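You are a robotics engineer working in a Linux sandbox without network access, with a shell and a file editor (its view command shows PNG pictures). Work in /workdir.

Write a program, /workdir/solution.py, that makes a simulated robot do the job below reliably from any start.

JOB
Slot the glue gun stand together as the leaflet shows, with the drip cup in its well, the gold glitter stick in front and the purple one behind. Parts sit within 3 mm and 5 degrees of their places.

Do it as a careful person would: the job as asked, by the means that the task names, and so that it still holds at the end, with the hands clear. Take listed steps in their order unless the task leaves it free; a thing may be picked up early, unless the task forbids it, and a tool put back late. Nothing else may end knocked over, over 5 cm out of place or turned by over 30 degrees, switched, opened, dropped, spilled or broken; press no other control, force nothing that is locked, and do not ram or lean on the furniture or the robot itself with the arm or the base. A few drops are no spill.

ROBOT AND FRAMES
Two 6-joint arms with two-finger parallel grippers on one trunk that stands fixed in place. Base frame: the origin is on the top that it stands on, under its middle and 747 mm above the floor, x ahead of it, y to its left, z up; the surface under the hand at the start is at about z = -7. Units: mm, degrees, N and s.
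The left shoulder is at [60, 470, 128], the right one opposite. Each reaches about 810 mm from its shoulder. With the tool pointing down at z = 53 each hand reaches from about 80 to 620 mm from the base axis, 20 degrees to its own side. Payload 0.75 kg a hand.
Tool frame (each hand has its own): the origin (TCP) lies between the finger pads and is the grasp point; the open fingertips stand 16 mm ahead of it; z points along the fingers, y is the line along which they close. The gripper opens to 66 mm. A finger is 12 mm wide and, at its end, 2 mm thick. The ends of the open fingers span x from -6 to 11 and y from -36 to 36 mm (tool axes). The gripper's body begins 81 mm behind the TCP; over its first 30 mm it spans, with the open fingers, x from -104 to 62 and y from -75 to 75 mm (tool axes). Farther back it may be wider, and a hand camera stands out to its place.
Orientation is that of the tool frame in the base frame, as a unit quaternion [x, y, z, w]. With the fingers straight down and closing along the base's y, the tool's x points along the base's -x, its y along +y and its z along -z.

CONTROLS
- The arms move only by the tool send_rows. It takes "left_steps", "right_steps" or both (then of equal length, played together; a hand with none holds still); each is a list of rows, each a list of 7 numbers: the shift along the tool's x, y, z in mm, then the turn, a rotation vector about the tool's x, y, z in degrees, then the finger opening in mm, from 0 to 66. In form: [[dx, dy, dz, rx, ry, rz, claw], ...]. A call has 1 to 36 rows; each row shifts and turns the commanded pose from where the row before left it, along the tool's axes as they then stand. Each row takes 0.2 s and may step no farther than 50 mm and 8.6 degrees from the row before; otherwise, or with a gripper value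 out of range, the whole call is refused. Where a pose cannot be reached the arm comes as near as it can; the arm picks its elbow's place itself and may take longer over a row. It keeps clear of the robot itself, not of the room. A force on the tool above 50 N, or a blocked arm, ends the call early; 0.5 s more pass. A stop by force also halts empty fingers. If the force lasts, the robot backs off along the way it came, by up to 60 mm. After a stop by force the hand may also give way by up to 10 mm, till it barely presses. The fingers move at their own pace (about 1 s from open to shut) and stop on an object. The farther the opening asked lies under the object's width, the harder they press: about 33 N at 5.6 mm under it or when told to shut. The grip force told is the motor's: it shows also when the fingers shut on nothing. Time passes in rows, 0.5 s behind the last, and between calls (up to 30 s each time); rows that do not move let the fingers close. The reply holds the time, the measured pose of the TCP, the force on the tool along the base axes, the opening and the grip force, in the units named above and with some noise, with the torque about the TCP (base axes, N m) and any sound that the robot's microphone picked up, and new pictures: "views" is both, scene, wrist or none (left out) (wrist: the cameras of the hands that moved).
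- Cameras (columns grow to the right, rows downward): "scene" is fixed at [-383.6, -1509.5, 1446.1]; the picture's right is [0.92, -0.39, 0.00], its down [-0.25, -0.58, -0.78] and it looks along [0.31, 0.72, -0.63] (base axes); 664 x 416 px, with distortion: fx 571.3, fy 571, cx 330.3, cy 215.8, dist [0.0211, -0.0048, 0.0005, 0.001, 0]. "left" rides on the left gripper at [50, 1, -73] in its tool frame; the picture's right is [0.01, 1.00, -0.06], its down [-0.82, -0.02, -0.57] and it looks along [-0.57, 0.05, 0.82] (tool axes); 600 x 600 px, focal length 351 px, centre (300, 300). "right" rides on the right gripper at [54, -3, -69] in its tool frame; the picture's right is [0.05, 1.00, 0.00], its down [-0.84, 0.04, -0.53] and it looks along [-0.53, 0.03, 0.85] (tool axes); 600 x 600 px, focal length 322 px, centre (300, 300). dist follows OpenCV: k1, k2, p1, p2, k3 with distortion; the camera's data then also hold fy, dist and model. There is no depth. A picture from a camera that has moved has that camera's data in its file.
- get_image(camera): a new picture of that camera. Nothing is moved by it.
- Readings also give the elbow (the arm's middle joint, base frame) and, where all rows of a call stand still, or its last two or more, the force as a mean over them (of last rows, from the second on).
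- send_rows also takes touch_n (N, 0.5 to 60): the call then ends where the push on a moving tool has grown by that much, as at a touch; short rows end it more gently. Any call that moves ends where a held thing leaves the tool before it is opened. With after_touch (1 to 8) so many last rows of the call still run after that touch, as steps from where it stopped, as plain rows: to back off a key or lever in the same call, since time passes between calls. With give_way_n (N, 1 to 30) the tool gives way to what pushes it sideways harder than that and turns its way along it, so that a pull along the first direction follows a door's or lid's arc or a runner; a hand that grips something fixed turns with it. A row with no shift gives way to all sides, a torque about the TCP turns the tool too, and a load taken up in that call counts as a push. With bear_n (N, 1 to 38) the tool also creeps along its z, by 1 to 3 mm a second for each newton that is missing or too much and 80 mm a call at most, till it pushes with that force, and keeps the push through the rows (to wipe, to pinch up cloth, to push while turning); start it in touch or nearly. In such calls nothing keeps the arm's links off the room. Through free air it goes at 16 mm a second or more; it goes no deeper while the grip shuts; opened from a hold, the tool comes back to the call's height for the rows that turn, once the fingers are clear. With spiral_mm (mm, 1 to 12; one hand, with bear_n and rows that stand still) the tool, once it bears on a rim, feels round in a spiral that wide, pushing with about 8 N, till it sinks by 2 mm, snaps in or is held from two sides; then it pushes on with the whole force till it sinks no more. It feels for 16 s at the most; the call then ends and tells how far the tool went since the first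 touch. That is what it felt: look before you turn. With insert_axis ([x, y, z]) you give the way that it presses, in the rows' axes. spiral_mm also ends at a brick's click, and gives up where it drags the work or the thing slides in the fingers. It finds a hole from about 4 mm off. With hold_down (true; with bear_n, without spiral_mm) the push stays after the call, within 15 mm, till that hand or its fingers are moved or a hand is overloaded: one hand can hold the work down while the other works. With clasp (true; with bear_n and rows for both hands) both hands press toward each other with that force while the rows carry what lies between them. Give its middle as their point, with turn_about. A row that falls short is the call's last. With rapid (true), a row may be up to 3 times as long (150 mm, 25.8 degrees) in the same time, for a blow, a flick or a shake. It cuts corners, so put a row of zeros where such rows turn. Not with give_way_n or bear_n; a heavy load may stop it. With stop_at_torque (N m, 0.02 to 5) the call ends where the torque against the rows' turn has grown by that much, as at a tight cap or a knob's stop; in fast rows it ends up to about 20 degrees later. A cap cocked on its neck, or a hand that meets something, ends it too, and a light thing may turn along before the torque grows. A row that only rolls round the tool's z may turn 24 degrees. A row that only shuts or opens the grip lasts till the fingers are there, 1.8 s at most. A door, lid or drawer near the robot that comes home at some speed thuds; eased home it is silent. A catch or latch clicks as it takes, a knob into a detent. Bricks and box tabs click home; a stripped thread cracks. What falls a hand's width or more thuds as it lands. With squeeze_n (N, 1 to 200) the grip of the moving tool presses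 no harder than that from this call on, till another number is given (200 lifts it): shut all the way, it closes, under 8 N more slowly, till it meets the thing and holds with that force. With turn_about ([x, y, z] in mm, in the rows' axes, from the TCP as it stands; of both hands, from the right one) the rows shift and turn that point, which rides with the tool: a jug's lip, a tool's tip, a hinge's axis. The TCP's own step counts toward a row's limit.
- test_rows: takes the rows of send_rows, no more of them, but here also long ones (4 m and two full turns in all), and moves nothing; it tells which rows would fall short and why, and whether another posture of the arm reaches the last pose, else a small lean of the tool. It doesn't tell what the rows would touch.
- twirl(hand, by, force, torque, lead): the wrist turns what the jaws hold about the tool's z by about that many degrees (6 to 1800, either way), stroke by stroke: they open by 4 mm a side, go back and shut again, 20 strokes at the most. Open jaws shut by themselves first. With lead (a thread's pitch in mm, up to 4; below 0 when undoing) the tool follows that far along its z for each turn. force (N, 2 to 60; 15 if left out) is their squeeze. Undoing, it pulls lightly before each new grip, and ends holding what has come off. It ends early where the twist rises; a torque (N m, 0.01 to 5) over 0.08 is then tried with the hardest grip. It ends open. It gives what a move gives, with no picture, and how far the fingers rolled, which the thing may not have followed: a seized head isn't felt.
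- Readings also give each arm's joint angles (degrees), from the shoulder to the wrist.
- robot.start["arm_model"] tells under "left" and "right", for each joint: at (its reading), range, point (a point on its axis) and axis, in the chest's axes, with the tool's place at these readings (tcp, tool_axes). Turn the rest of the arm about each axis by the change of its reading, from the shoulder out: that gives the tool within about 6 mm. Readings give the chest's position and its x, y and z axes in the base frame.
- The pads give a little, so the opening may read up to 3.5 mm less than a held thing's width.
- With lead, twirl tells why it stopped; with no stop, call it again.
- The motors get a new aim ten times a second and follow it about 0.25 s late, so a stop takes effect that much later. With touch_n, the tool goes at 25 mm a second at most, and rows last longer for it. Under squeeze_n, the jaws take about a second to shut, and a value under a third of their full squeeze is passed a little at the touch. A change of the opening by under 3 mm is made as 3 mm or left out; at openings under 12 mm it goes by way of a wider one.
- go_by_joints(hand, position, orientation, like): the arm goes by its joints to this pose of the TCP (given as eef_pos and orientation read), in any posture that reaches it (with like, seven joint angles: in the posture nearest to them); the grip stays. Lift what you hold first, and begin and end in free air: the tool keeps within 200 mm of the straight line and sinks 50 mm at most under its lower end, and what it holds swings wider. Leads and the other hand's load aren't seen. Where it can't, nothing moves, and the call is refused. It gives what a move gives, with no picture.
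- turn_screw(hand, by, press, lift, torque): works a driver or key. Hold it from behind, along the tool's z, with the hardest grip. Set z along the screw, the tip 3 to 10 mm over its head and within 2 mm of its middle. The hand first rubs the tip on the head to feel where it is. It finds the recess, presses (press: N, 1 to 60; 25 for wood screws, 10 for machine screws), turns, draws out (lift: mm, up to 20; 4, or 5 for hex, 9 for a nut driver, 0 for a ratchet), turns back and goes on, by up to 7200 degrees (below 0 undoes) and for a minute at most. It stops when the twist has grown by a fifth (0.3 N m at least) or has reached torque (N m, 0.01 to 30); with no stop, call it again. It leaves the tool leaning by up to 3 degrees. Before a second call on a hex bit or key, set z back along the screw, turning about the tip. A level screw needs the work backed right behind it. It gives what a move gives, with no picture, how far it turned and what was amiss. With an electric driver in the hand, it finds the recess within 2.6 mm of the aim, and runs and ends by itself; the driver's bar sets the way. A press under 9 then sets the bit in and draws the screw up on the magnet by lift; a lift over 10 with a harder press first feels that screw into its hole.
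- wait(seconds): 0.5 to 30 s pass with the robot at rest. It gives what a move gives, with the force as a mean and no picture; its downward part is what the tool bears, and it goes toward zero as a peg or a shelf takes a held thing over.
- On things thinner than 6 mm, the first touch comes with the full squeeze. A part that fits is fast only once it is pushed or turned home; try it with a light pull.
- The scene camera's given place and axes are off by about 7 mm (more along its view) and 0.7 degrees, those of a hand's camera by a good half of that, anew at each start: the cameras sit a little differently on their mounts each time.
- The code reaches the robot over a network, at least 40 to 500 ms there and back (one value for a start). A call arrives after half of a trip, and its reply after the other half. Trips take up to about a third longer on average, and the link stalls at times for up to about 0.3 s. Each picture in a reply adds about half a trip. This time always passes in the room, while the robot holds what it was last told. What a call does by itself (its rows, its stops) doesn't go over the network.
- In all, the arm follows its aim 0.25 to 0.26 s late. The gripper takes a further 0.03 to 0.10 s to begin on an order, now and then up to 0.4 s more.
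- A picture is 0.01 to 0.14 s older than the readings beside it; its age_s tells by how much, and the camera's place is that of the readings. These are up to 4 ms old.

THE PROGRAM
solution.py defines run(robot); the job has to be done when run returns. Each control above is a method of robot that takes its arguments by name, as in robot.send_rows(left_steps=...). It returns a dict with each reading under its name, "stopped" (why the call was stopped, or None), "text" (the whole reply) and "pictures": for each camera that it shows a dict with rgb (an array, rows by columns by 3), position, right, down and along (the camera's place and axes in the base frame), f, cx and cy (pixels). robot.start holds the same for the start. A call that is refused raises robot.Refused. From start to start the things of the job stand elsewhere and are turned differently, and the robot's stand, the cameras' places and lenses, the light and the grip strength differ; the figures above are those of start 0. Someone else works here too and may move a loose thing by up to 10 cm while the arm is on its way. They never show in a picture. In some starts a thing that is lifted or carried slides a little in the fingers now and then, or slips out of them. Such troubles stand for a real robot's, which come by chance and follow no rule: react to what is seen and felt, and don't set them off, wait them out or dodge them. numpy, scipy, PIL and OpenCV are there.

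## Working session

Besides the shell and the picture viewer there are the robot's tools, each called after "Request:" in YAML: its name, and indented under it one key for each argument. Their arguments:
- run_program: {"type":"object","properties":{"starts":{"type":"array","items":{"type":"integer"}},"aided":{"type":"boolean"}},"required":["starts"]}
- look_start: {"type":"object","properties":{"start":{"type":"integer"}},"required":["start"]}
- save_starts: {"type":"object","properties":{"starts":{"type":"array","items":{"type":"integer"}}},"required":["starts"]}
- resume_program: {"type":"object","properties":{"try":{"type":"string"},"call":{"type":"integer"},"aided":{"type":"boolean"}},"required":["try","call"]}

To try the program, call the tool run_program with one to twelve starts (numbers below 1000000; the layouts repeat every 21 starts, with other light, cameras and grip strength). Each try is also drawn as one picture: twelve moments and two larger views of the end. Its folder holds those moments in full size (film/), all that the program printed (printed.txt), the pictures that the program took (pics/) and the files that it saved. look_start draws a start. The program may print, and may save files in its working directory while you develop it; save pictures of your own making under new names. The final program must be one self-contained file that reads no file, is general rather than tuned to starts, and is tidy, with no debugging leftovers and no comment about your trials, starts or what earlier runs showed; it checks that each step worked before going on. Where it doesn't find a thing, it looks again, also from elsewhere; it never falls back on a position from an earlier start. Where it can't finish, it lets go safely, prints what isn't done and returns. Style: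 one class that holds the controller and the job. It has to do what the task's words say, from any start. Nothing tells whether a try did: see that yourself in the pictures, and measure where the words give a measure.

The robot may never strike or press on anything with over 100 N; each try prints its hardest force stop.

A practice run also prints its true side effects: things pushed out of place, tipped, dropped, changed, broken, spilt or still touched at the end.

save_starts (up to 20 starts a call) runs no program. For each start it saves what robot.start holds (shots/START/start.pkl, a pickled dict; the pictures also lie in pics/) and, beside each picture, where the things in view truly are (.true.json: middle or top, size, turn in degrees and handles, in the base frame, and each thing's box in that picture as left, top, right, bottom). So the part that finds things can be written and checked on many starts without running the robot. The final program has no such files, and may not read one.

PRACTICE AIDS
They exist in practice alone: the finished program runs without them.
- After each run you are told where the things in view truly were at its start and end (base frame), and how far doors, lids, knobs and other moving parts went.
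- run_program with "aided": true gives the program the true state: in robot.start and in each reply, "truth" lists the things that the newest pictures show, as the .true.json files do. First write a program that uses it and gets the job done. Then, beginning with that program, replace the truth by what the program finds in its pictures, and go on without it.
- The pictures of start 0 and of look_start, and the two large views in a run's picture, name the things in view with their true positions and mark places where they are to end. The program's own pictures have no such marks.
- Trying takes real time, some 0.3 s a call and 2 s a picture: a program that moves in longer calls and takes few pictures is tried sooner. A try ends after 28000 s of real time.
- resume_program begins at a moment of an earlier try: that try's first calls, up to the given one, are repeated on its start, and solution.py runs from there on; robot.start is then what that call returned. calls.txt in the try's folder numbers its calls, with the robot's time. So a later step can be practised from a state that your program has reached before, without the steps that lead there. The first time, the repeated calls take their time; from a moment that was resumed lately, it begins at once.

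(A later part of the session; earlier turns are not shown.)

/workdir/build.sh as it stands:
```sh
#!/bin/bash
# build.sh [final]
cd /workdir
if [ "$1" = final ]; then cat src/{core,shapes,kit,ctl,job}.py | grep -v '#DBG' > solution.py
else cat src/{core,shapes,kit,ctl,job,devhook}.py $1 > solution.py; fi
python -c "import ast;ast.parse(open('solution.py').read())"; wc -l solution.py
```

```bash
cd /workdir && cat src/job.py src/devhook.py
```

```text
    def viewpoint(self, arm, target, heading, distance, slant):
        """A tool pose from which the camera sees a point, slant degrees from above, or None."""
        sight = turn([0, 0, heading]) @ [np.sin(slant * DEG), 0, -np.cos(slant * DEG)]
        for off_centre in (14, 24, 4, -8):
            T = hand_pose((0, 0, 0), heading, slant + off_centre - 35)
            T[:3, 3] = target - distance * sight - T[:3, :3] @ arm.mount[:3, 3]
            if self.reaches(arm, T, raised(T, max(TRAVEL_Z - 45 - T[2, 3], 0))):
                return T
        return None

    def reaches(self, arm, *poses):
        return all(self.joints_for(arm, T, spare=5) is not None for T in poses)

    def park(self, arm, *clear_of):
        """Takes a hand to its own end of the board, which it overlooks, and away from these poses of the other."""
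        x, y, _ = self.to_stand(pose((300, 0, 0)))[:3, 3]
        out = max([270 - arm.side * x / 3] + [260 - arm.side * apply(T, (0, 0, z))[0] for T in clear_of for z in (0, -160)])
        T = hand_pose((-arm.side * out, y, 220), 90 - arm.side * 85)
        if length(step_to(T, self.tool(arm))) > 25 or arm.claw < 66:
            arm.claw = 66.0
            self.travel(arm, T)

    def survey(self):
        """Finds the base with each hand's camera, and so calibrates the arms."""
        for arm in sorted(self.arms, key=lambda a: -self.tool(a)[2, 3]):
            self.park(arm)
        spots = [(200, 0, 230, 85, -12), (130, -20, 200, 60, -10), (330, 0, 230, 85, -10), (60, 0, 200, 85, 0)]
        for arm in self.arms:
            good = bool(self.look(arm, first=True).placed)
            for x, y, z, heading, lean in spots:
                T = hand_pose((-arm.side * x, y, z), 90 - arm.side * heading, lean)
                if good < 2 and self.reaches(arm, T):
                    self.travel(arm, T)
                    good += bool(self.look(arm, first=not good).placed)
            if not good:
                raise Setback("the stand's base can't be found")
            self.park(arm)

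    # ------------------------------------------------------------ finding the parts

    def evidence(self, view, part):
        """The pixels that may show the part, and those where it would show if it were there."""
        own, open_ = coloured(view, part.colour), view.free.copy()
        for thing in self.things()[2:]:
            if thing is not part:
                hidden = grown(silhouette(view, thing.solids, thing.T), 2)
                open_ &= ~hidden if thing.colour == part.colour else ~hidden | own
        fixed = grown(silhouette(view, BASE, np.eye(4)) | silhouette(view, RACKS[:-1], self.racks.T), 3)
        if part.colour == "wood":
            open_ &= ~fixed
        return Record(own=own & open_, open=open_, fixed=fixed)

    @staticmethod
    def overlap(view, evidence, part, T):
        """How well the part at T covers the pixels of its colour around it, and over how many pixels that is told."""
        shape = silhouette(view, part.solids, T)
        near = grown(shape, 12) & evidence.own
        expected = shape & evidence.open & (~evidence.fixed | evidence.own)
        union = (expected | near).sum()
        return (shape & near).sum() / (union + 30), union

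    def confirm(self, views, part, T, sigma, proofs=None):
        """Fits the part near T and judges the fit by edges and colour."""
        sigma = np.multiply(sigma, [1, 1, 1, 1, 1, 0.001 if part.round else 1])
        seen = fit_body(views, part, T, sigma, self.things(), part.middle)
        proofs = proofs or [self.evidence(view, part) for view in views]
        cover, pixels = np.transpose([self.overlap(v, proof, part, seen.T) for v, proof in zip(views, proofs)])
        seen.cover = cover @ pixels / (pixels.sum() + 1)
        seen.good = seen.match > 0.5 and seen.count > 40 and seen.cover > part.cover
        dbg("   confirm", part.name, "m%.2f n%d c%.2f" % (seen.match, seen.count, seen.cover), seen.T[:3, 3], turn_of(seen.T), seen.good)  #DBG
        dbg_fit(views, part, seen.T)  #DBG
        return seen

    @staticmethod
    def resting(T, mm, degrees):
        """The doubt in the pose of a part that rests on something level, in its own axes."""
        up = abs(T[2, :3])
        return np.r_[mm + (0.4 - mm) * up, 0.6 + (degrees - 0.6) * up]

    def spot(self, view, part):
        """The part's pose in one view: where it was last seen, in a rack, or wherever its colour shows."""
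        proof = self.evidence(view, part)
        for T in [part.T] * (part.T is not None) + [self.racks.T @ rack for rack in part.racks]:
            if self.overlap(view, proof, part, T)[0] > 0.25:
                seen = self.confirm([view], part, T, self.resting(T, 2, 2), [proof])
                if seen.good:
                    return seen.T
        count, labels, stats, middles = cv2.connectedComponentsWithStats(grown(grown(proof.own, -1), 3).astype("u1"))
        guesses = []
        for i in 1 + np.argsort(-stats[1:, 4])[:6]:
            sight = view.T[:3, :3] @ [*(middles[i] - view.centre) / view.f, 1]
            for lying in part.lies:
                middle = apply(lying, part.middle)
                at = view.T[:3, 3] + sight * (BOARD_Z + middle[2] - view.T[2, 3]) / min(sight[2], -1e-3)
                if stats[i, 4] > 150 and abs(at[0]) < 440 and -150 < at[1] < 200:
                    for yaw in range(0, 1 if part.round and abs(lying[2, 2]) > 0.9 else 360 // len(part.spins[:2]), 15):
                        T = pose(at, yaw=yaw) @ pose(-middle) @ lying
                        guesses.append((self.overlap(view, proof, part, T)[0], T))
        fits = [self.confirm([view], part, T, self.resting(T, 4, 6), [proof])
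                for cover, T in sorted(guesses, key=lambda g: -g[0])[:4] if cover > 0.25]
        fits = [seen for seen in fits if seen.good]
        return max(fits, key=lambda seen: seen.match + seen.cover).T if fits else None

    def find(self, part):
        """Looks for a part from where the hand stands, then at its rack, then all over the board with both hands."""
        near = self.left if part.colour in ("wood", "teal") else self.right
        targets = [None] + [T[:2, 3] for T in [part.T] * (part.T is not None) + part.racks[:1]]
        rounds = [(near, target) for target in targets]
        for arm in (near, self.other(near)):
            rounds += [(arm, (-arm.side * x, y)) for x, y in ((100, 80), (250, 60), (150, -80), (0, 0))]
        for arm, target in rounds:
            if target is not None:
                T = self.viewpoint(arm, np.r_[target, 0], 90 - arm.side * 80, 290, 15)
                if T is None:
                    continue
                self.park(self.other(arm), T)
                self.travel(arm, T)
            view = self.look(arm)
            T = self.spot(view, part)
            if T is not None:
                part.T = T
                dbg_fit([view], part, T)  #DBG
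                for other in self.parts:
                    other.T = self.spot(view, other) if other.T is None else other.T
                return
        part.T = None
        raise Setback(f"the {part.name} can't be found")

    # ------------------------------------------------------------ taking a part

    def obstacles(self, part):
        return np.vstack([apply(thing.T, s.at) for thing in self.things() if thing is not part for s in thing.solids])

    def floor(self, points):
        """The height of the base, the racks or the board under each point."""
        level = np.full(len(points), BOARD_Z)
        for body in (self.base, self.racks):
            xy = apply(inv(body.T), points)[:, :2]
            for low, high in (s.box for s in body.solids):
                level = np.where(((xy > low[:2] - 2) & (xy < high[:2] + 2)).all(1), np.maximum(level, high[2]), level)
        return level

    def clearance(self, T, opening, obstacles):
        """How far the hand at T stays from these points and from what is under it, up to 40 mm."""
        hand, points = apply(T, hand_points(opening) / self.size), apply(inv(T), obstacles) * self.size
        points, gap = points[length(points) < 260], min(40, (hand[:, 2] - self.floor(hand)).min())
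        for planes in (block.equations for block in hand_blocks(opening)):
            gap = (points @ planes[:, :3].T + planes[:, 3]).max(1).min(initial=gap)
        return gap

    def ease(self, arm, T, opening, obstacles):
        """A score for working at T: room around the hand and joints far from their ends."""
        q = self.joints_for(arm, T, spare=6)
        if q is None or not self.reaches(arm, raised(T, TRAVEL_Z - T[2, 3])):
            return -np.inf
        gap = self.clearance(T, opening, obstacles)
        strain = max(55 - q[2], 0) / 8 + max(abs(q[5]) - 60, 0) / 30 + max(35 - q[4], 0) / 5
        return min(gap, 3) + min(gap, 8) / 2 - strain if gap > 1 else -np.inf

    def plan_grasp(self, part):
        """The hand and the grip with which the part can be both taken and put in its seat."""
        obstacles, plans = self.obstacles(part), []
        for arm, hold in itertools.product(self.arms, part.holds):
            ends, ease = [], -hold.cost
            for T in (part.T, part.seat):
                if ease > -np.inf:
                    alike = [T @ pose(yaw=spin) for spin in part.spins]
                    scores = [self.ease(arm, X @ hold.T, hold.opening, obstacles) for X in alike]
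                    ends, ease = ends + [alike[np.argmax(scores)]], ease + max(scores)
            if ease > -np.inf:
                plans.append(Record(arm=arm, hold=hold, start=ends[0], seat=ends[1], ease=ease))
        if not plans:
            raise Setback(f"no hand can take the {part.name} to its place")
        plan = max(plans, key=lambda p: p.ease)
        dbg("plan", part.name, plan.arm.name, "lean %.0f" % (np.arccos(-plan.hold.T[2, 2]) / DEG), *["%.0f" % (yaw_of(X @ plan.hold.T) + 180) for X in (plan.start, plan.seat)], plan.ease, len(plans))  #DBG
        return plan

    def take(self, part, plan):
        arm, hold, part.T = plan.arm, plan.hold, plan.start
        self.park(self.other(arm), plan.start @ hold.T, plan.seat @ hold.T)
        self.travel(arm, raised(part.T @ hold.T, 60))
        for heights, sigma in (((42, 7), (3, 4)), ((0,), (1.5, 1.5))):
            view = self.look(arm)
            seen = self.confirm([view], part, part.T, self.resting(part.T, *sigma))
            if not seen.good:
                raise Setback(f"the {part.name} is not where it was")
            part.T, arm.claw = seen.T, float(hold.opening)
            for height in heights:
                self.creep(arm, raised(part.T @ hold.T, height), 1, 8 if height else 3)
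        self.set_claw(arm, 0, squeeze_n=part.squeeze)
        dbg("grip", arm.width, step_to(self.tool(arm), part.T @ hold.T), arm.force)  #DBG
        arm.part, arm.plan, arm.grip = part, plan, inv(self.tool(arm)) @ part.T
        arm.grip[1, 3] -= apply(arm.grip, hold.point)[1]
        if not self.holding(arm):
            raise Setback(f"the grip missed the {part.name}")
        self.go(arm, raised(self.tool(arm, arm.goal), 24), speed=4)

    def holding(self, arm):
        return arm.part is not None and abs(arm.width + 1 - arm.plan.hold.width * self.size) < 3

    # ------------------------------------------------------------ putting a part in its seat

    def post_watcher(self, arm, entry):
        """Takes the free hand to where its camera adds most to what the working hand's sees of the part."""
        watcher, part, things = self.other(arm), arm.part, self.things()
        obstacles = np.vstack([self.obstacles(None)] + [apply(raised(entry, z) @ inv(arm.grip), hand_points(66) / self.size)
                                                        for z in (-30, 10, 50)])

        def certainty(owner, T):
            view = Record(T=T @ owner.mount, f=owner.view.f, centre=owner.view.centre,
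                          free=np.pad(np.ones(np.subtract(owner.view.free.shape, 20), bool), 10))
            self.mask_hands(owner, view)
            edges = seen_edges(view, part, raised(entry, 14), things), seen_edges(view, self.base, np.eye(4), things)
            rates = [(pixel_rates(view, e.at, entry[:3, 3]) * e.normal[..., None]).sum(1) for e in edges]
            return np.linalg.inv(sum(np.linalg.inv(r.T @ r + least * np.eye(6)) for r, least in zip(rates, (0.01, 4))))

        own, choices = certainty(arm, raised(entry, 14) @ inv(arm.grip)), []
        for heading, slant in itertools.product((95, 65, 45, 25), (52, 38)):
            for distance in (260, 300, 350, 420):
                T = self.viewpoint(watcher, entry[:3, 3] + [0, 0, 10], 90 - watcher.side * heading, distance, slant)
                if T is not None and self.clearance(T, 66, obstacles) > 35:
                    choices.append((np.trace(np.linalg.inv(own + certainty(watcher, T))[:2, :2]), T))
                    choices[-1] += (heading, slant, distance)  #DBG
                    break
        if choices:
            dbg("watcher", min(choices, key=lambda choice: choice[0])[2:], len(choices))  #DBG
            self.travel(watcher, min(choices, key=lambda choice: choice[0])[1])

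    def watch(self, arm, mm, degrees):
        """Measures with both cameras how the part sits in the hand, and the hand over the base."""
        part, views = arm.part, [self.look(a) for a in (self.other(arm), arm)]
        for wider in (1, 3):
            seen = self.confirm(views, part, self.tip(arm), np.repeat([mm, degrees], 3) * wider)
            dbg("   watch step", seen.step, "sd", np.sqrt(np.diag(seen.doubt)))  #DBG
            if seen.match > 0.55 and self.holding(arm):
                arm.grip = inv(self.tool(arm)) @ seen.T
                return
        raise Setback(f"the {part.name} has slipped")

    def on_slope(self, arm, T, height):
        """A pose on a slanting approach to T, along which the arm's first joint keeps turning one way."""
        across = unit(step_to(self.tool(arm, arm.q + [0.1, 0, 0, 0, 0, 0]), self.tool(arm))[:3])
        return nudged(raised(T, height), across * 0.35 * np.clip(height - 3, 0, 18))

    def pass_gate(self, arm, gate, in_air):
        """Lines the part up over an opening and lowers it in, lifting it again whenever it lands on the rim."""
        stale = in_air
        for attempt in range(10):
            if in_air:
                self.creep(arm, self.on_slope(arm, gate, 24), 0, 8)
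                self.creep(arm, self.on_slope(arm, gate, 14), 0.4 if attempt else 1, 6)
            elif attempt:
                self.creep(arm, raised(gate, 12), 0)
            if stale:
                self.watch(arm, 1.5, 1.5)
            for height in (8, 3):
                miss = self.creep(arm, self.on_slope(arm, gate, height) if in_air else raised(gate, height),
                                  [0.55, 0.55, 0.4 * in_air, 0, 0, 0.55])
            stale = abs(miss[:2]).max() < 0.9 + 0.1 * attempt
            if stale:
                self.loosen(0, 0.3, 0.3, 0.2)
                if self.creep(arm, raised(gate, -7), 0, 2)[2] > -3:
                    return
            dbg("  RETRY gate", "rim" if stale else "")  #DBG
        raise Setback(f"the {arm.part.name} won't go in")

    def put(self, arm):
        part, seat = arm.part, arm.plan.seat
        entry = raised(seat, part.gates[0])
        self.travel(arm, raised(entry, 32) @ inv(arm.grip))
        self.post_watcher(arm, entry)
        self.watch(arm, 3, 4)
        for height in part.gates:
            self.pass_gate(arm, raised(seat, height), height == part.gates[0])
        for push in (2, 6):
            if self.creep(arm, raised(seat, -push), 0)[2] + push > -1.2:
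                break
        dbg("pushed", step_to(self.tip(arm), seat), arm.force)  #DBG
        self.let_go(arm)
        if not self.seated([self.look(a) for a in (self.other(arm), arm)], part):
            raise Setback(f"the {part.name} doesn't sit right")

    def seated(self, views, part):
        seat = min((part.seat @ pose(yaw=spin) for spin in part.spins), key=lambda T: length(step_to(T, part.T)))
        seen = self.confirm(views, part, seat, [1.2, 1.2, 2, 1.5, 1.5, 1.5])
        dbg("RESULT", part.name, seen.step, "m%.2f" % seen.match)  #DBG
        part.done = seen.match > 0.5 and length(seen.step[:3]) < 2.4 and length(seen.step[3:]) < 3.5
        part.T = seen.T
        return part.done

    def let_go(self, arm):
        """Takes the strain off the part, opens and draws back."""
        arm.way, arm.goal = np.zeros(6), arm.q
        self.send(arm, [arm.q])
        arm.part.T, arm.part, arm.grip = self.tip(arm), None, np.eye(4)
        self.set_claw(arm, arm.plan.hold.opening)
        self.go(arm, raised(self.tool(arm), 55), speed=8)
        self.loosen(0, 0.4, 0.4, 0.3)

    # ------------------------------------------------------------ the job

    def recover(self):
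        for arm in sorted(self.arms, key=lambda a: a.part is not None):
            if self.tool(arm)[2, 3] < 120:
                self.go(arm, raised(self.tool(arm), 50), speed=8)
            if not self.holding(arm):
                arm.part, arm.grip = None, np.eye(4)
                self.park(arm)

    def place(self, part):
        if not any(arm.part for arm in self.arms):
            self.find(part)
            self.take(part, self.plan_grasp(part))
        arm = self.left if self.left.part else self.right
        self.put(arm)
        self.park(self.other(arm))
        self.park(arm)

    def build(self):
        self.survey()
        for part in self.parts:
            while not part.done:
                part.tries += 1
                if part.tries > 3:
                    return print("not done:", part.name)
                try:
                    self.place(part)
                except Setback as setback:
                    print(setback)
                    dbg("SETBACK", setback)  #DBG
                    self.recover()


def run(robot):
    StandBuilder(robot).build()


import pickle as _pk, time as _time, os as _os
np.set_printoptions(precision=2, suppress=True, linewidth=200)
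_L = Record(f=None, calls=[], n=0, views=[], t0=_time.time())
def dbg(*a):
    if _L.f is None: _L.f = open(_os.environ.get('DBG', 'dbg.txt'), 'w')
    print('[%d]' % len(_L.calls), *[('%.2f' % x if isinstance(x, float) else x) for x in a], file=_L.f, flush=True)
def dbg_look(job, arm, view):
    view.n = _L.n - 1
    dbg('look #%d' % view.n, arm.name, 'k%.3f' % job.size, 'board', step_to(job.racks.T, np.eye(4))[[0,1,5]])
    _L.views.append(dict(n=view.n, T=view.T, f=view.f, centre=view.centre, free=np.packbits(view.free), parts=[(p.name, p.T) for p in job.parts], hand=arm.name, racks=job.racks.T, tint=view.tint))
def dbg_fit(views, part, T):
    for v in views:
        for d in _L.views:
            if d['n'] == v.n: d['parts'] = [(n, T if n == part.name else X) for n, X in d['parts']]
class _Spy:
    def __init__(s, r): s.r = r; s.start = r.start; s.Refused = r.Refused
    def __getattr__(s, name):
        def call(**k):
            r = getattr(s.r, name)(**k)
            c = {a: b for a, b in r.items() if a != 'pictures'}
            c['pictures'] = {h: {**p, 'rgb': cv2.imencode('.png', p['rgb'])[1]} for h, p in r.get('pictures', {}).items()}
            _L.n += len(c['pictures']); _L.calls.append((name, k, c))
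            for ln in r['text'].split('\n'):
                if not ln.startswith(('t:', 'left_', 'right_', 'chest', 'left joints', 'right joints', 'taken')): dbg('TEXT', ln)
            return r
        return call
_run = run
def run(robot):
    try: _run(_Spy(robot))
    finally:
        dbg('real time', _time.time() - _L.t0, 'cpu', _time.process_time())
        _pk.dump((robot.start, _L.calls, _L.views), open(_os.environ.get('DUMP', 'calls.pkl'), 'wb'))
```

```bash
cd /workdir && ./build.sh && ls && cat lg.sh && ls runs* | tail
```

```text
1117 solution.py
an1.py
an2.py
an3.py
build.sh
cl.py
dbg.txt
dev.py
exp
jl.py
lg.sh
mont.py
pics
rect.py
refine.py
runs
shots
show.py
solution.py
src
start0
t1.py
t10.py
t11.py
t12.py
t13.py
t14.py
t2.py
t3.py
t4.py
t5.py
t6.py
t7.py
t8.py
t9.py
view.py
xlib.py
#!/bin/bash
# lg.sh run from to
awk -v a=$2 -v b=$3 '{n=substr($1,2)+0} n>=a&&n<=b' /workdir/runs/$1/dbg.txt | sed 's/  */ /g; s/\[ /[/g' | cut -c1-${4:-130}
006_start0
007_start0
008_start0
009_start0
009_start13
009_start3
010_start0
010_start13
010_start3
010_start8
```

Request:
run_program:
  starts: [2,4,5,6,7,8,9,13]
  aided: true

```text
start 2: the program crashed; ended at 15 s after 9 calls; force stops 0; side effects: none; picture: runs/011_start2/film.png
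truly, at the start (base frame, mm): stand side middle [255.0, 217.0, 43.0], turned -94.0 degrees; stand side middle [335.0, 211.0, 43.0], turned -94.0 degrees; nozzle rest middle [236.0, -265.0, 22.0], turned 173.0 degrees; barrel rest middle [252.0, -196.0, 25.0], turned 180.0 degrees; drip cup middle [371.0, 18.0, 11.0], turned -88.0 degrees; gold glitter stick middle [378.0, -182.0, 49.0], turned -5.0 degrees; purple glitter stick middle [375.0, -227.0, 49.0], turned 71.0 degrees; stand base middle [283.0, -1.0, 7.0], turned -94.0 degrees; glue gun stand project board middle [320.0, -3.0, 3.0], turned -94.0 degrees; glue gun stand leaflet middle [588.0, -56.0, 123.0], turned -94.0 degrees; white-potted succulent middle [573.0, -406.0, 43.0], turned 172.0 degrees
truly, at the end (base frame, mm): stand side middle [255.0, 217.0, 43.0], turned -94.0 degrees; stand side middle [335.0, 211.0, 43.0], turned -94.0 degrees; nozzle rest middle [236.0, -265.0, 22.0], turned 173.0 degrees; barrel rest middle [252.0, -196.0, 25.0], turned 180.0 degrees; drip cup middle [371.0, 18.0, 11.0], turned -88.0 degrees; gold glitter stick middle [378.0, -182.0, 49.0], turned -5.0 degrees; purple glitter stick middle [375.0, -227.0, 49.0], turned 71.0 degrees; yellow t-shirt middle [283.0, 557.0, 25.0], its own corners (two of the hem, then the upper outer ends) [[221.0, 536.0, -8.0], [275.0, 580.0, -8.0], [387.0, 539.0, -8.0], [304.0, 516.0, -9.0]], the middle of its top edge [297.0, 534.0, 67.0], 17% lying open; white-potted succulent middle [573.0, -406.0, 43.0], turned 172.0 degrees; stand base middle [283.0, -1.0, 7.0], turned -94.0 degrees; glue gun stand project board middle [320.0, -3.0, 3.0], turned -94.0 degrees; glue gun stand leaflet middle [588.0, -56.0, 123.0], turned -94.0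 degrees
Traceback (most recent call last):
  File "solution.py", line 1114, in run
    try: _run(_Spy(robot))
         ~~~~^^^^^^^^^^^^^
  File "solution.py", line 1083, in run
    StandBuilder(robot).build()
    ~~~~~~~~~~~~~~~~~~~~~~~~~^^
  File "solution.py", line 1068, in build
    self.survey()
    ~~~~~~~~~~~^^
  File "solution.py", line 784, in survey
    raise Setback("the stand's base can't be found")
<run_path>.Setback: the stand's base can't be found

start 4: the program ran to its end; ended at 352 s after 259 calls; force stops 0; side effects: none; picture: runs/011_start4/film.png
truly, at the start (base frame, mm): stand side middle [290.0, 162.0, 47.0], turned -94.0 degrees; stand side middle [374.0, 156.0, 47.0], turned -94.0 degrees; nozzle rest middle [286.0, -254.0, 29.0], turned -4.0 degrees; barrel rest middle [281.0, -328.0, 32.0], turned -4.0 degrees; drip cup middle [428.0, -15.0, 13.0], turned 178.0 degrees; gold glitter stick middle [420.0, -259.0, 53.0], turned -151.0 degrees; purple glitter stick middle [416.0, -307.0, 53.0], turned -138.0 degrees; stand base middle [319.0, -68.0, 9.0], turned -94.0 degrees; glue gun stand project board middle [358.0, -71.0, 4.0], turned -94.0 degrees; glue gun stand leaflet middle [628.0, -73.0, 124.0], turned -94.0 degrees
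truly, at the end (base frame, mm): stand side middle [295.0, -85.0, 48.0], turned -94.0 degrees; stand side middle [338.0, -88.0, 48.0], turned -94.0 degrees; nozzle rest middle [319.0, -57.0, 58.0], turned -4.0 degrees; barrel rest middle [315.0, -114.0, 81.0], turned -4.0 degrees; drip cup middle [324.0, -5.0, 18.0], turned 143.0 degrees; gold glitter stick middle [283.0, -149.0, 54.0], turned -90.0 degrees; purple glitter stick middle [342.0, -154.0, 54.0], turned -18.0 degrees; stand base middle [318.0, -67.0, 9.0], turned -94.0 degrees; yellow t-shirt middle [321.0, 490.0, 26.0], its own corners (two of the hem, then the upper outer ends) [[259.0, 469.0, -8.0], [313.0, 513.0, -8.0], [425.0, 471.0, -7.0], [342.0, 449.0, -8.0]], the middle of its top edge [335.0, 467.0, 68.0], 17% lying open; glue gun stand project board middle [358.0, -71.0, 4.0], turned -94.0 degrees; glue gun stand leaflet middle [628.0, -73.0, 124.0], turned -94.0 degrees; clear tub middle [625.0, 499.0, 57.0], turned -43.0 degrees

start 5: the program ran to its end; ended at 401 s after 279 calls; force stops 0; side effects: none; picture: runs/011_start5/film.png
truly, at the start (base frame, mm): stand side middle [271.0, 205.0, 48.0], turned -88.0 degrees; stand side middle [354.0, 207.0, 48.0], turned -88.0 degrees; nozzle rest middle [309.0, -201.0, 30.0], turned 2.0 degrees; barrel rest middle [312.0, -273.0, 33.0], turned 2.0 degrees; drip cup middle [414.0, 173.0, 15.0], turned 0.0 degrees; gold glitter stick middle [440.0, -193.0, 54.0], turned 37.0 degrees; purple glitter stick middle [441.0, -239.0, 54.0], turned -136.0 degrees; stand base middle [322.0, -16.0, 11.0], turned -88.0 degrees; glue gun stand project board middle [361.0, -15.0, 6.0], turned -88.0 degrees; glue gun stand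 leaflet middle [633.0, -8.0, 126.0], turned -87.0 degrees; white-potted succulent middle [621.0, 326.0, 46.0], turned 75.0 degrees
truly, at the end (base frame, mm): stand side middle [302.0, -36.0, 49.0], turned -88.0 degrees; stand side middle [345.0, -35.0, 49.0], turned -88.0 degrees; nozzle rest middle [323.0, -6.0, 59.0], turned 2.0 degrees; barrel rest middle [325.0, -63.0, 81.0], turned 2.0 degrees; drip cup middle [322.0, 45.0, 19.0], turned 0.0 degrees; gold glitter stick middle [297.0, -100.0, 55.0], turned 125.0 degrees; purple glitter stick middle [355.0, -97.0, 55.0], turned -14.0 degrees; stand base middle [323.0, -16.0, 11.0], turned -88.0 degrees; glue gun stand project board middle [361.0, -15.0, 6.0], turned -88.0 degrees; yellow t-shirt middle [267.0, 538.0, 28.0], its own corners (two of the hem, then the upper outer ends) [[208.0, 512.0, -5.0], [257.0, 560.0, -5.0], [373.0, 531.0, -5.0], [292.0, 500.0, -6.0]], the middle of its top edge [283.0, 517.0, 70.0], 17% lying open; brush pot middle [619.0, -331.0, 41.0], turned -60.0 degrees; white-potted succulent middle [621.0, 326.0, 46.0], turned 75.0 degrees; glue gun stand leaflet middle [633.0, -8.0, 126.0], turned -87.0 degrees; clear tub middle [521.0, 593.0, 59.0], turned 170.0 degrees
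the gold stick doesn't sit right

start 6: the program ran to its end; ended at 342 s after 227 calls; force stops 0; side effects: none; picture: runs/011_start6/film.png
truly, at the start (base frame, mm): stand side middle [267.0, 151.0, 51.0], turned -88.0 degrees; stand side middle [350.0, 154.0, 51.0], turned -88.0 degrees; nozzle rest middle [305.0, -258.0, 33.0], turned -178.0 degrees; barrel rest middle [307.0, -331.0, 36.0], turned -178.0 degrees; drip cup middle [398.0, 89.0, 18.0], turned 67.0 degrees; gold glitter stick middle [436.0, -250.0, 58.0], turned 3.0 degrees; purple glitter stick middle [438.0, -296.0, 58.0], turned 154.0 degrees; stand base middle [318.0, -72.0, 14.0], turned -88.0 degrees; glue gun stand project board middle [357.0, -71.0, 9.0], turned -88.0 degrees; glue gun stand leaflet middle [632.0, -69.0, 129.0], turned -89.0 degrees
truly, at the end (base frame, mm): stand side middle [296.0, -91.0, 53.0], turned -89.0 degrees; stand side middle [339.0, -90.0, 53.0], turned -88.0 degrees; nozzle rest middle [317.0, -61.0, 63.0], turned -178.0 degrees; barrel rest middle [318.0, -118.0, 85.0], turned -178.0 degrees; drip cup middle [316.0, -8.0, 23.0], turned 36.0 degrees; gold glitter stick middle [290.0, -155.0, 59.0], turned 92.0 degrees; purple glitter stick middle [349.0, -153.0, 59.0], turned -79.0 degrees; stand base middle [317.0, -71.0, 14.0], turned -88.0 degrees; yellow t-shirt middle [263.0, 483.0, 31.0], its own corners (two of the hem, then the upper outer ends) [[204.0, 456.0, -2.0], [253.0, 505.0, -2.0], [369.0, 475.0, -2.0], [289.0, 444.0, -3.0]], the middle of its top edge [280.0, 462.0, 73.0], 17% lying open; glue gun stand project board middle [357.0, -71.0, 9.0], turned -88.0 degrees; glue gun stand leaflet middle [632.0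, -69.0, 129.0], turned -89.0 degrees

start 7: the program ran to its end; ended at 372 s after 226 calls; force stops 0; side effects: none; picture: runs/011_start7/film.png
truly, at the start (base frame, mm): stand side middle [301.0, 180.0, 47.0], turned -94.0 degrees; stand side middle [383.0, 174.0, 47.0], turned -94.0 degrees; nozzle rest middle [288.0, -319.0, 25.0], turned -180.0 degrees; barrel rest middle [296.0, -227.0, 32.0], turned 176.0 degrees; drip cup middle [459.0, 44.0, 14.0], turned 140.0 degrees; gold glitter stick middle [427.0, -233.0, 53.0], turned -11.0 degrees; purple glitter stick middle [423.0, -279.0, 53.0], turned -159.0 degrees; stand base middle [329.0, -45.0, 10.0], turned -94.0 degrees; glue gun stand project board middle [367.0, -48.0, 6.0], turned -94.0 degrees; glue gun stand leaflet middle [638.0, -94.0, 125.0], turned -94.0 degrees
truly, at the end (base frame, mm): stand side middle [306.0, -63.0, 49.0], turned -94.0 degrees; stand side middle [349.0, -66.0, 49.0], turned -94.0 degrees; nozzle rest middle [329.0, -35.0, 58.0], turned 176.0 degrees; barrel rest middle [326.0, -92.0, 81.0], turned 176.0 degrees; drip cup middle [334.0, 18.0, 19.0], turned 111.0 degrees; gold glitter stick middle [294.0, -125.0, 54.0], turned 78.0 degrees; purple glitter stick middle [352.0, -129.0, 54.0], turned -70.0 degrees; stand base middle [329.0, -45.0, 10.0], turned -94.0 degrees; glue gun stand project board middle [367.0, -48.0, 6.0], turned -94.0 degrees; yellow t-shirt middle [331.0, 512.0, 27.0], its own corners (two of the hem, then the upper outer ends) [[270.0, 492.0, -6.0], [323.0, 535.0, -6.0], [436.0, 494.0, -6.0], [353.0, 471.0, -7.0]], the middle of its top edge [345.0, 489.0, 69.0], 17% lying open; glue gun stand leaflet middle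 [638.0, -94.0, 125.0], turned -94.0 degrees; cactus middle [669.0, 387.0, 73.0], turned -92.0 degrees

start 8: the program ran to its end; ended at 135 s after 77 calls; force stops 0; side effects: none; picture: runs/011_start8/film.png
truly, at the start (base frame, mm): stand side middle [270.0, 231.0, 49.0], turned -88.0 degrees; stand side middle [350.0, 234.0, 49.0], turned -88.0 degrees; nozzle rest middle [310.0, -165.0, 32.0], turned 2.0 degrees; barrel rest middle [313.0, -236.0, 35.0], turned 2.0 degrees; drip cup middle [436.0, 165.0, 17.0], turned 81.0 degrees; gold glitter stick middle [437.0, -156.0, 56.0], turned 94.0 degrees; purple glitter stick middle [439.0, -202.0, 56.0], turned 169.0 degrees; stand base middle [321.0, 15.0, 13.0], turned -88.0 degrees; glue gun stand project board middle [359.0, 17.0, 9.0], turned -88.0 degrees; glue gun stand leaflet middle [619.0, 17.0, 129.0], turned -88.0 degrees
truly, at the end (base frame, mm): stand side middle [301.0, -5.0, 51.0], turned -88.0 degrees; stand side middle [343.0, -3.0, 51.0], turned -88.0 degrees; nozzle rest middle [310.0, -165.0, 32.0], turned 2.0 degrees; barrel rest middle [313.0, -236.0, 35.0], turned 2.0 degrees; drip cup middle [436.0, 165.0, 17.0], turned 81.0 degrees; gold glitter stick middle [437.0, -156.0, 56.0], turned 94.0 degrees; purple glitter stick middle [439.0, -202.0, 56.0], turned 169.0 degrees; stand base middle [321.0, 15.0, 13.0], turned -88.0 degrees; glue gun stand project board middle [359.0, 17.0, 9.0], turned -88.0 degrees; yellow t-shirt middle [260.0, 569.0, 31.0], its own corners (two of the hem, then the upper outer ends) [[201.0, 542.0, -3.0], [250.0, 591.0, -3.0], [366.0, 563.0, -2.0], [286.0, 531.0, -3.0]], the middle of its top edge [277.0, 548.0, 73.0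], 17% lying open; glue gun stand leaflet middle [619.0, 17.0, 129.0], turned -88.0 degrees
no hand can take the nozzle rest to its place
no hand can take the nozzle rest to its place
no hand can take the nozzle rest to its place
not done: nozzle rest

start 9: the program crashed; ended at 17 s after 9 calls; force stops 0; side effects: none; picture: runs/011_start9/film.png
truly, at the start (base frame, mm): stand side middle [304.0, 177.0, 43.0], turned -93.0 degrees; stand side middle [384.0, 172.0, 43.0], turned -93.0 degrees; nozzle rest middle [301.0, -242.0, 22.0], turned -179.0 degrees; barrel rest middle [299.0, -290.0, 29.0], turned 177.0 degrees; drip cup middle [461.0, 37.0, 11.0], turned -83.0 degrees; gold glitter stick middle [431.0, -224.0, 50.0], turned -158.0 degrees; purple glitter stick middle [428.0, -269.0, 50.0], turned 61.0 degrees; stand base middle [333.0, -42.0, 7.0], turned -93.0 degrees; glue gun stand project board middle [371.0, -44.0, 3.0], turned -93.0 degrees; glue gun stand leaflet middle [641.0, -9.0, 123.0], turned -95.0 degrees; grey-potted succulent middle [635.0, -474.0, 43.0], turned -32.0 degrees
truly, at the end (base frame, mm): stand side middle [304.0, 177.0, 43.0], turned -93.0 degrees; stand side middle [384.0, 172.0, 43.0], turned -93.0 degrees; nozzle rest middle [301.0, -242.0, 22.0], turned -179.0 degrees; barrel rest middle [299.0, -290.0, 29.0], turned 177.0 degrees; drip cup middle [461.0, 37.0, 11.0], turned -83.0 degrees; gold glitter stick middle [431.0, -224.0, 50.0], turned -158.0 degrees; purple glitter stick middle [428.0, -269.0, 50.0], turned 61.0 degrees; cactus middle [96.0, 278.0, 71.0], turned -102.0 degrees; yellow t-shirt middle [329.0, 515.0, 25.0], its own corners (two of the hem, then the upper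 outer ends) [[268.0, 494.0, -8.0], [321.0, 539.0, -8.0], [434.0, 498.0, -8.0], [351.0, 475.0, -9.0]], the middle of its top edge [343.0, 493.0, 67.0], 17% lying open; stand base middle [333.0, -42.0, 7.0], turned -93.0 degrees; glue gun stand project board middle [371.0, -44.0, 3.0], turned -93.0 degrees; grey-potted succulent middle [635.0, -474.0, 43.0], turned -32.0 degrees; cactus middle [676.0, 419.0, 71.0], turned 109.0 degrees
Traceback (most recent call last):
  File "solution.py", line 1114, in run
    try: _run(_Spy(robot))
         ~~~~^^^^^^^^^^^^^
  File "solution.py", line 1083, in run
    StandBuilder(robot).build()
    ~~~~~~~~~~~~~~~~~~~~~~~~~^^
  File "solution.py", line 1068, in build
    self.survey()
    ~~~~~~~~~~~^^
  File "solution.py", line 784, in survey
    raise Setback("the stand's base can't be found")
<run_path>.Setback: the stand's base can't be found

start 13: the program crashed; ended at 15 s after 9 calls; force stops 0; side effects: none; picture: runs/011_start13/film.png
truly, at the start (base frame, mm): stand side middle [282.0, 80.0, 46.0], turned -90.0 degrees; stand side middle [362.0, 80.0, 46.0], turned -90.0 degrees; nozzle rest middle [302.0, -362.0, 25.0], turned 180.0 degrees; barrel rest middle [307.0, -313.0, 32.0], turned -180.0 degrees; drip cup middle [426.0, 25.0, 14.0], turned -12.0 degrees; gold glitter stick middle [433.0, -309.0, 52.0], turned -117.0 degrees; purple glitter stick middle [433.0, -354.0, 52.0], turned 26.0 degrees; stand base middle [325.0, -135.0, 10.0], turned -90.0 degrees; glue gun stand project board middle [363.0, -135.0, 6.0], turned -90.0 degrees; glue gun stand leaflet middle [632.0, -125.0, 126.0], turned -89.0 degrees
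truly, at the end (base frame, mm): stand side middle [282.0, 80.0, 46.0], turned -90.0 degrees; stand side middle [362.0, 80.0, 46.0], turned -90.0 degrees; nozzle rest middle [302.0, -362.0, 25.0], turned 180.0 degrees; barrel rest middle [307.0, -313.0, 32.0], turned -180.0 degrees; drip cup middle [426.0, 25.0, 14.0], turned -12.0 degrees; gold glitter stick middle [433.0, -309.0, 52.0], turned -117.0 degrees; purple glitter stick middle [433.0, -354.0, 52.0], turned 26.0 degrees; yellow t-shirt middle [285.0, 421.0, 28.0], its own corners (two of the hem, then the upper outer ends) [[225.0, 396.0, -5.0], [275.0, 443.0, -5.0], [391.0, 410.0, -5.0], [309.0, 382.0, -6.0]], the middle of its top edge [301.0, 399.0, 70.0], 17% lying open; stand base middle [325.0, -135.0, 10.0], turned -90.0 degrees; glue gun stand project board middle [363.0, -135.0, 6.0], turned -90.0 degrees; glue gun stand leaflet middle [632.0, -125.0, 126.0], turned -89.0 degrees
Traceback (most recent call last):
  File "solution.py", line 1114, in run
    try: _run(_Spy(robot))
         ~~~~^^^^^^^^^^^^^
  File "solution.py", line 1083, in run
    StandBuilder(robot).build()
    ~~~~~~~~~~~~~~~~~~~~~~~~~^^
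  File "solution.py", line 1068, in build
    self.survey()
    ~~~~~~~~~~~^^
  File "solution.py", line 784, in survey
    raise Setback("the stand's base can't be found")
<run_path>.Setback: the stand's base can't be found
```

```bash
cd /workdir && for s in 2 9 13; do echo == $s; cat runs/011_start$s/dbg.txt | cut -c1-150; done; for s in 4 5 6 7 8; do echo == $s; grep -E "mount|plan|RESULT|RETRY|STOP|SETBACK|TEXT|grip|real" runs/011_start$s/dbg.txt | sed 's/  */ /g' | cut -c1-130; done
```

```text
== 2
[3] mount left [ 4.66  1.33  0.12 -0.05 -0.02  0.72] 0.93
[3]    cal base m0.21 n438 [-0.76  0.69 -0.41  0.13  0.48  0.23]
[3] look #0 left k1.000 board [0. 0. 0.]
[5] mount left [ 4.67  1.32  0.15 -0.05 -0.03  0.71] 0.92
[5]    cal base m0.18 n416 [ 1.96  0.16 -5.53 -1.03  0.8  -1.09]
[5] look #1 left k1.000 board [0. 0. 0.]
[7] mount left [ 4.68  1.32  0.15 -0.04 -0.02  0.73] 0.90
[7]    cal base m0.19 n386 [ 1.1   0.16  0.55 -0.25  1.28 -0.57]
[7] look #2 left k1.000 board [0. 0. 0.]
[9] mount left [ 4.66  1.32  0.13 -0.05 -0.03  0.71] 0.92
[9]    cal base m0.22 n438 [-0.47 -0.76  0.1  -0.13  0.7  -1.71]
[9] look #3 left k1.000 board [0. 0. 0.]
[9] real time 13.19 cpu 1.64
== 9
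[3] mount left [ 1.19 -3.17  0.58  0.02 -0.03  0.23] 0.88
[3]    cal base m0.32 n431 [ 5.38  1.87 -8.67  0.86  0.27  0.83]
[3] look #0 left k1.000 board [0. 0. 0.]
[5] mount left [ 1.19 -3.17  0.58  0.02 -0.03  0.23] 0.87
[5]    cal base m0.42 n413 [ 22.32   5.03 -12.89  -1.2    1.46  -2.44]
[5] look #1 left k1.000 board [0. 0. 0.]
[7] mount left [ 1.17 -3.14  0.65  0.01 -0.03  0.24] 0.87
[7]    cal base m0.26 n547 [ 0.54  0.17 -0.13 -1.19  0.23 -0.06]
[7] look #2 left k1.000 board [0. 0. 0.]
[9] mount left [ 1.19 -3.17  0.58  0.02 -0.03  0.23] 0.89
[9]    cal base m0.35 n482 [ 5.92  7.7  17.11 -2.11  0.64 -2.58]
[9] look #3 left k1.000 board [0. 0. 0.]
[9] real time 15.14 cpu 1.64
== 13
[3] mount left [ 1.59 -3.93 -0.04  0.01 -0.02  0.13] 0.92
[3]    cal base m0.54 n273 [ 30.84  -1.19 -14.32  -0.27   4.06  -0.44]
[3] look #0 left k1.000 board [0. 0. 0.]
[5] mount left [ 1.59 -3.93 -0.03  0.01 -0.02  0.14] 0.92
[5]    cal base m0.29 n430 [ 6.17 -1.3  -6.03  0.05 -1.74  0.32]
[5] look #1 left k1.000 board [0. 0. 0.]
[7] mount left [ 1.57 -3.93  0.01  0.01 -0.02  0.14] 0.92
[7]    cal base m0.29 n436 [ 2.29 -1.06 -1.38  0.81 -0.97  0.22]
[7] look #2 left k1.000 board [0. 0. 0.]
[9] mount left [ 1.59 -3.93 -0.05  0.01 -0.02  0.14] 0.93
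[9]    cal base m0.49 n309 [ 24.27   3.89 -10.54  -0.92   5.51  -0.84]
[9] look #3 left k1.000 board [0. 0. 0.]
[9] real time 13.49 cpu 1.61
== 4
[3] mount left [-6.84 2.47 8.2 0.02 -0.02 0. ] 0.93
[7] mount right [-1.26 -1.69 3.01 -0.05 -0.02 0.29] 0.89
[11] plan back side left lean 30 360 360 10.64 2
[19] grip 5.00 [ 0.07 -1.07 -2.97 -0.16 -0.12 -0.36] [-2.7 1.02 1.21]
[30] RETRY gate 
[41] RESULT back side [ 0.32 0.08 0.24 0.12 0.05 -0.25] m0.73
[46] plan front side left lean 30 360 360 10.72 2
[54] grip 4.80 [ 0.69 -0.86 0.08 0.13 -0.02 -0.26] [ 1.31 -0.61 3.79]
[66] RETRY gate rim
[73] RETRY gate rim
[79] RETRY gate 
[90] RESULT front side [-0.03 0.02 0.22 0.12 -0.05 0.16] m0.68
[93] plan nozzle rest right lean 0 90 90 12.38 8
[100] grip 4.80 [ 0.12 -0.68 -1.84 -0.19 -0.2 0.06] [-0.78 -0.7 1.5 ]
[114] RETRY gate 
[124] RESULT nozzle rest [-0.05 0.15 -0.01 -0.07 0.03 -0.07] m0.78
[127] plan barrel rest right lean 0 90 90 13.50 10
[134] grip 4.80 [ 0.28 0.58 -1.39 -0.23 0.1 0.01] [2.69 2.06 4.71]
[155] RESULT barrel rest [ 0.26 0.28 -0.17 0.04 -0.23 -0.16] m0.80
[158] plan drip cup left lean 30 30 360 9.20 2
[165] grip 44.30 [-0.74 -0.15 -2.85 -0.17 0.03 -0. ] [-1.97 1.85 2.52]
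[176] RETRY gate 
[181] RETRY gate rim
[194] RESULT drip cup [ 0.53 1.29 0.04 -0.09 0.16 -0. ] m0.71
[199] plan gold stick right lean 0 90 150 13.50 6
[206] grip 9.50 [ 0.32 0.23 -0.33 0.5 0.01 -0.1 ] [1.31 0.66 4. ]
[217] RETRY gate 
[229] RESULT gold stick [ 0.02 -0.24 0.69 -0.35 0.4 -0. ] m0.67
[232] plan purple stick right lean 0 60 180 13.50 6
[239] grip 9.50 [ 0.51 0.86 -0.41 0.1 0.03 -0.08] [1.87 0.77 3.79]
[257] RESULT purple stick [-0.25 -0.37 0.85 0.29 -0.75 0. ] m0.74
[259] real time 392.82 cpu 31.17
== 5
[3] mount left [-3.13 0.84 -3.66 -0.01 0.02 0.46] 0.89
[7] mount right [ 4.65 -1.87 -0.05 -0.04 -0.02 0.17] 0.91
[11] plan back side left lean 20 360 360 12.18 3
[18] grip 4.90 [ 1.63 -0.39 1.22 -0.05 -0.12 0.35] [ 1.29 -0.75 4.04]
[29] RETRY gate 
[34] RETRY gate rim
[47] RESULT back side [-0.26 0.13 0.18 0.06 0.05 0.17] m0.84
[52] plan front side left lean 20 360 360 12.45 4
[59] grip 4.90 [-1.53 0.65 -1.27 -0.09 0.26 0.1 ] [ 1.15 -0.83 4.47]
[77] RESULT front side [-0.19 -0.07 0.18 -0.07 -0.06 0.3 ] m0.78
[80] plan nozzle rest right lean 10 90 90 10.86 6
[87] grip 4.90 [ 1.03 0.63 -0.82 0.29 0.33 -0.04] [1.6 2.4 4.68]
[98] RETRY gate 
[112] RESULT nozzle rest [ 0.23 0.3 0.32 -0.08 -0.05 0.18] m0.72
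[115] plan barrel rest right lean 0 90 90 13.50 10
[122] grip 4.90 [ 0.81 0.32 -0.96 0.31 -0.09 -0.14] [1.74 1.15 3.22]
[143] RESULT barrel rest [ 0.23 0.08 0.38 0.19 0.05 -0.07] m0.82
[146] plan drip cup left lean 0 360 360 12.23 6
[153] grip 43.30 [ 0.92 -0.79 -2.78 -0.11 0.12 -0.01] [-4.31 3.6 1.47]
[164] RETRY gate 
[175] RESULT drip cup [ 0.88 0.77 -0.09 -0.15 -0.06 -0. ] m0.78
[180] plan gold stick right lean 0 90 180 13.50 6
[187] grip 9.50 [-0.14 0.29 -0.48 0.06 0.32 0.15] [0.13 0.58 3.54]
[198] RETRY gate 
[202] RETRY gate 
[214] RESULT gold stick [-1.3 0.28 2.34 -0.69 -1.08 -0. ] m0.68
[214] SETBACK the gold stick doesn't sit right
[218] plan gold stick right lean 0 180 180 13.50 7
[225] grip 9.50 [ 2.47 -0.88 -3.36 -0.43 -0.14 -0.15] [1.64 2.97 1.83]
[236] RETRY gate 
[248] RESULT gold stick [-1.19 -0.32 0.98 0.2 -0.93 -0. ] m0.81
[251] plan purple stick right lean 0 60 180 13.50 6
[258] grip 9.10 [-0.62 1.15 -0.34 -0.06 0.57 0.12] [0.58 0.41 3.54]
[277] RESULT purple stick [-0.05 0.07 -0.62 -0.05 -0.52 -0. ] m0.81
[279] real time 445.73 cpu 34.13
== 6
[3] mount left [ 0.44 4.06 2.64 -0.04 -0.04 0.31] 0.91
[7] mount right [ 5.06 1.16 -10.22 -0.02 -0.04 -0.03] 0.90
[11] plan back side left lean 30 360 360 10.88 2
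[19] grip 4.80 [-0.03 -0.83 -2.06 0.48 -0.17 0.01] [0.53 0.6 3.23]
[37] RESULT back side [ 0.43 0.04 0.18 -0.09 -0.07 -0.04] m0.84
[40] plan front side left lean 30 0 360 10.85 2
[48] grip 4.80 [-1.33 -0.63 -0.53 -0.08 -0.1 -0.31] [-0.74 0.47 1.74]
[60] RETRY gate rim
[73] RESULT front side [-0.13 -0.25 0.15 -0.18 -0.08 -0.45] m0.79
[76] plan nozzle rest right lean 0 90 90 12.33 8
[83] grip 4.80 [ 0.33 0. 0.32 0.22 0.21 -0.2 ] [0.91 0.2 3.57]
[94] RETRY gate 
[108] RESULT nozzle rest [-0.2 -0.38 0.26 0.19 -0.09 0.03] m0.86
[111] plan barrel rest right lean 0 90 90 13.50 10
[118] grip 4.80 [-0.41 0. -1.13 0.09 -0.05 0.09] [2.11 0.68 4.6 ]
[139] RESULT barrel rest [-0.38 -0.72 0.47 0.05 0.02 -0.1 ] m0.85
[142] plan drip cup left lean 10 30 360 11.79 5
[149] grip 43.50 [-1.52 -1.09 -4.09 -0.27 0.35 0.18] [ 0.19 -0.72 2.41]
[167] RESULT drip cup [ 0. 0.34 -0.05 -0.19 0.04 0. ] m0.80
[170] plan gold stick right lean 0 90 180 13.50 6
[177] grip 9.20 [-1.25 -1.9 -2.63 -0.73 0.14 -0.23] [-3.39 -1.45 1.21]
[196] RESULT gold stick [0.67 0.07 0.79 0.16 0.97 0. ] m0.75
[199] plan purple stick right lean 10 60 180 13.50 6
[206] grip 9.20 [-1.41 0.98 -1.32 -0.02 -0.19 -0.38] [2.48 1.16 3.53]
[225] RESULT purple stick [-0.82 0.35 2.01 0.01 -0.67 -0. ] m0.66
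[227] real time 379.97 cpu 29.34
== 7
[3] mount left [ 5.04 0.54 -5.32 0.02 -0.04 0.16] 0.89
[7] mount right [ 0.94 -1.45 1.29 -0.03 0.02 -0.01] 0.91
[11] plan back side left lean 30 360 360 10.52 2
[18] grip 4.80 [-0.32 -0.22 -0.16 -0.02 0.28 0.27] [1.47 0.29 3.48]
[36] RESULT back side [ 0.2 0.22 0.24 0.11 0.08 -0.1 ] m0.84
[41] plan front side left lean 20 0 360 12.20 3
[48] grip 4.80 [-1.14 0.64 -0.4 -0.01 0.26 0.33] [ 1.88 -0.86 3.65]
[66] RESULT front side [ 0.02 -0.31 0.2 0.11 -0.02 0.17] m0.81
[69] plan nozzle rest right lean 0 94 90 10.33 8
[76] grip 4.80 [ 0.46 -0.32 -0.75 -0. 0.33 -0.14] [1.43 0.98 3.97]
[97] RESULT nozzle rest [ 0.21 0.06 0.35 0.09 -0.02 -0.04] m0.84
[100] plan barrel rest right lean 0 90 90 13.50 10
[107] grip 4.80 [ 0.63 -0.9 -0.87 -0.14 -0.19 0. ] [0.99 1.33 3.6 ]
[118] RETRY gate 
[132] RESULT barrel rest [ 0.14 -0.77 0.53 -0.03 -0.06 -0.01] m0.85
[135] plan drip cup left lean 20 30 360 10.33 3
[142] grip 42.60 [ 1.61 -0.25 -0.98 0.02 -0.13 0.12] [ 1.43 -0.93 2.62]
[153] RETRY gate 
[164] RESULT drip cup [-0.58 0.23 0.03 -0.14 -0.11 -0. ] m0.83
[169] plan gold stick right lean 0 90 180 13.50 6
[176] grip 9.60 [-0.99 -0.15 -0.29 -0.15 -0.01 0.11] [1.2 0.5 3.81]
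[195] RESULT gold stick [-0.63 -0.07 0.93 0.28 -0.03 -0. ] m0.82
[198] plan purple stick right lean 10 90 180 13.50 6
[205] grip 9.30 [-0.7 0.07 -0.19 -0.17 0.16 -0.2 ] [1.35 0.98 3.62]
[224] RESULT purple stick [-0.19 -0.15 1.94 0.26 -0.07 -0. ] m0.80
[226] real time 389.39 cpu 29.64
== 8
[3] mount left [-1.01 -4.39 3.69 0. -0.03 0.19] 0.86
[7] mount right [ 1.06 0.8 -0.94 -0. -0.03 0.06] 0.90
[11] plan back side left lean 10 360 360 13.50 5
[18] grip 4.50 [ 0.1 0.27 -1.11 -0.27 0.16 0.06] [ 1.6 -1.17 3.75]
[29] RETRY gate 
[33] RETRY gate 
[44] RESULT back side [-0.12 0.02 0.16 -0.08 -0.04 -0.36] m0.80
[47] plan front side left lean 10 0 360 13.50 5
[54] grip 4.50 [ 0.1 -0.03 -0.85 -0.37 -0.01 -0.21] [ 1.81 -0.71 3.51]
[72] RESULT front side [ 0.51 -0.03 0.15 -0.05 -0.14 -0.16] m0.76
[75] SETBACK no hand can take the nozzle rest to its place
[76] SETBACK no hand can take the nozzle rest to its place
[77] SETBACK no hand can take the nozzle rest to its place
[77] real time 136.42 cpu 10.93
```

```bash
cd /workdir && cat view.py && python view.py 011_start2 /tmp/a.png 0,1,2,3 0.6 4 && python view.py 011_start9 /tmp/b.png 0,1,2,3 0.6 4 && python view.py 011_start13 /tmp/c.png 0,1,2,3 0.6 4 && python -c "
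import cv2,numpy as np
cv2.imwrite('/tmp/m.png',np.vstack([cv2.imread('/tmp/%s.png'%x) for x in 'abc']))"
```

```text
# view.py run out n[,n..] [scale] [cols] [focus: part name or x,y,z] [half-size px] [raw]
import sys,pickle,glob
from dev import *
exec(open('/workdir/src/kit.py').read())
def load(run):
    d=glob.glob('/workdir/runs/%s*'%run)[0]
    st,calls,views=pickle.load(open(d+'/calls.pkl','rb'))
    pics=[p for _,_,c in calls for p in c['pictures'].values()]
    return st,calls,{v['n']:v for v in views},pics
def getview(views,pics,n):
    d=views[n];rgb=cv2.imdecode(pics[n]['rgb'],1)
    return Record(rgb=rgb,image=prep(rgb),free=np.unpackbits(d['free']).reshape(600,600)>0,T=d['T'],f=d['f'],centre=d['centre'],maps=None,parts=d['parts'],n=n,tint=d['tint'],hand=d['hand'])
if __name__=='__main__':
    a=sys.argv;st,calls,views,pics=load(a[1]);s=float(a[4]) if len(a)>4 else 1;cols=int(a[5]) if len(a)>5 else 2
    K={p.name:p for p in kit()};ims=[]
    for n in map(int,a[3].split(',')):
        v=getview(views,pics,n);bs=[Record(solids=BASE,T=np.eye(4))]+[Record(solids=K[k].solids,T=T) for k,T in v.parts if T is not None]
        im=draw(v,[] if 'raw' in a else bs,[Record(solids=RACKS,T=views[n].get('racks',np.eye(4)))],s)
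        if len(a)>7:
            c=[float(x) for x in a[6].split(',')] if ',' in a[6] else apply(dict(v.parts)[a[6]],K[a[6]].middle)
            uv=(599-project(v,np.array(c)))*s;h=int(int(a[7])*s);im=cv2.getRectSubPix(im,(2*h,2*h),tuple(map(float,np.rint(uv)+.5)))
        cv2.putText(im,'%d %s'%(n,v.hand),(4,14),0,.5,(0,255,255),1);ims.append(im)
    while len(ims)%cols: ims.append(ims[0]*0)
    cv2.imwrite(a[2],np.vstack([np.hstack(ims[i:i+cols]) for i in range(0,len(ims),cols)]))
```

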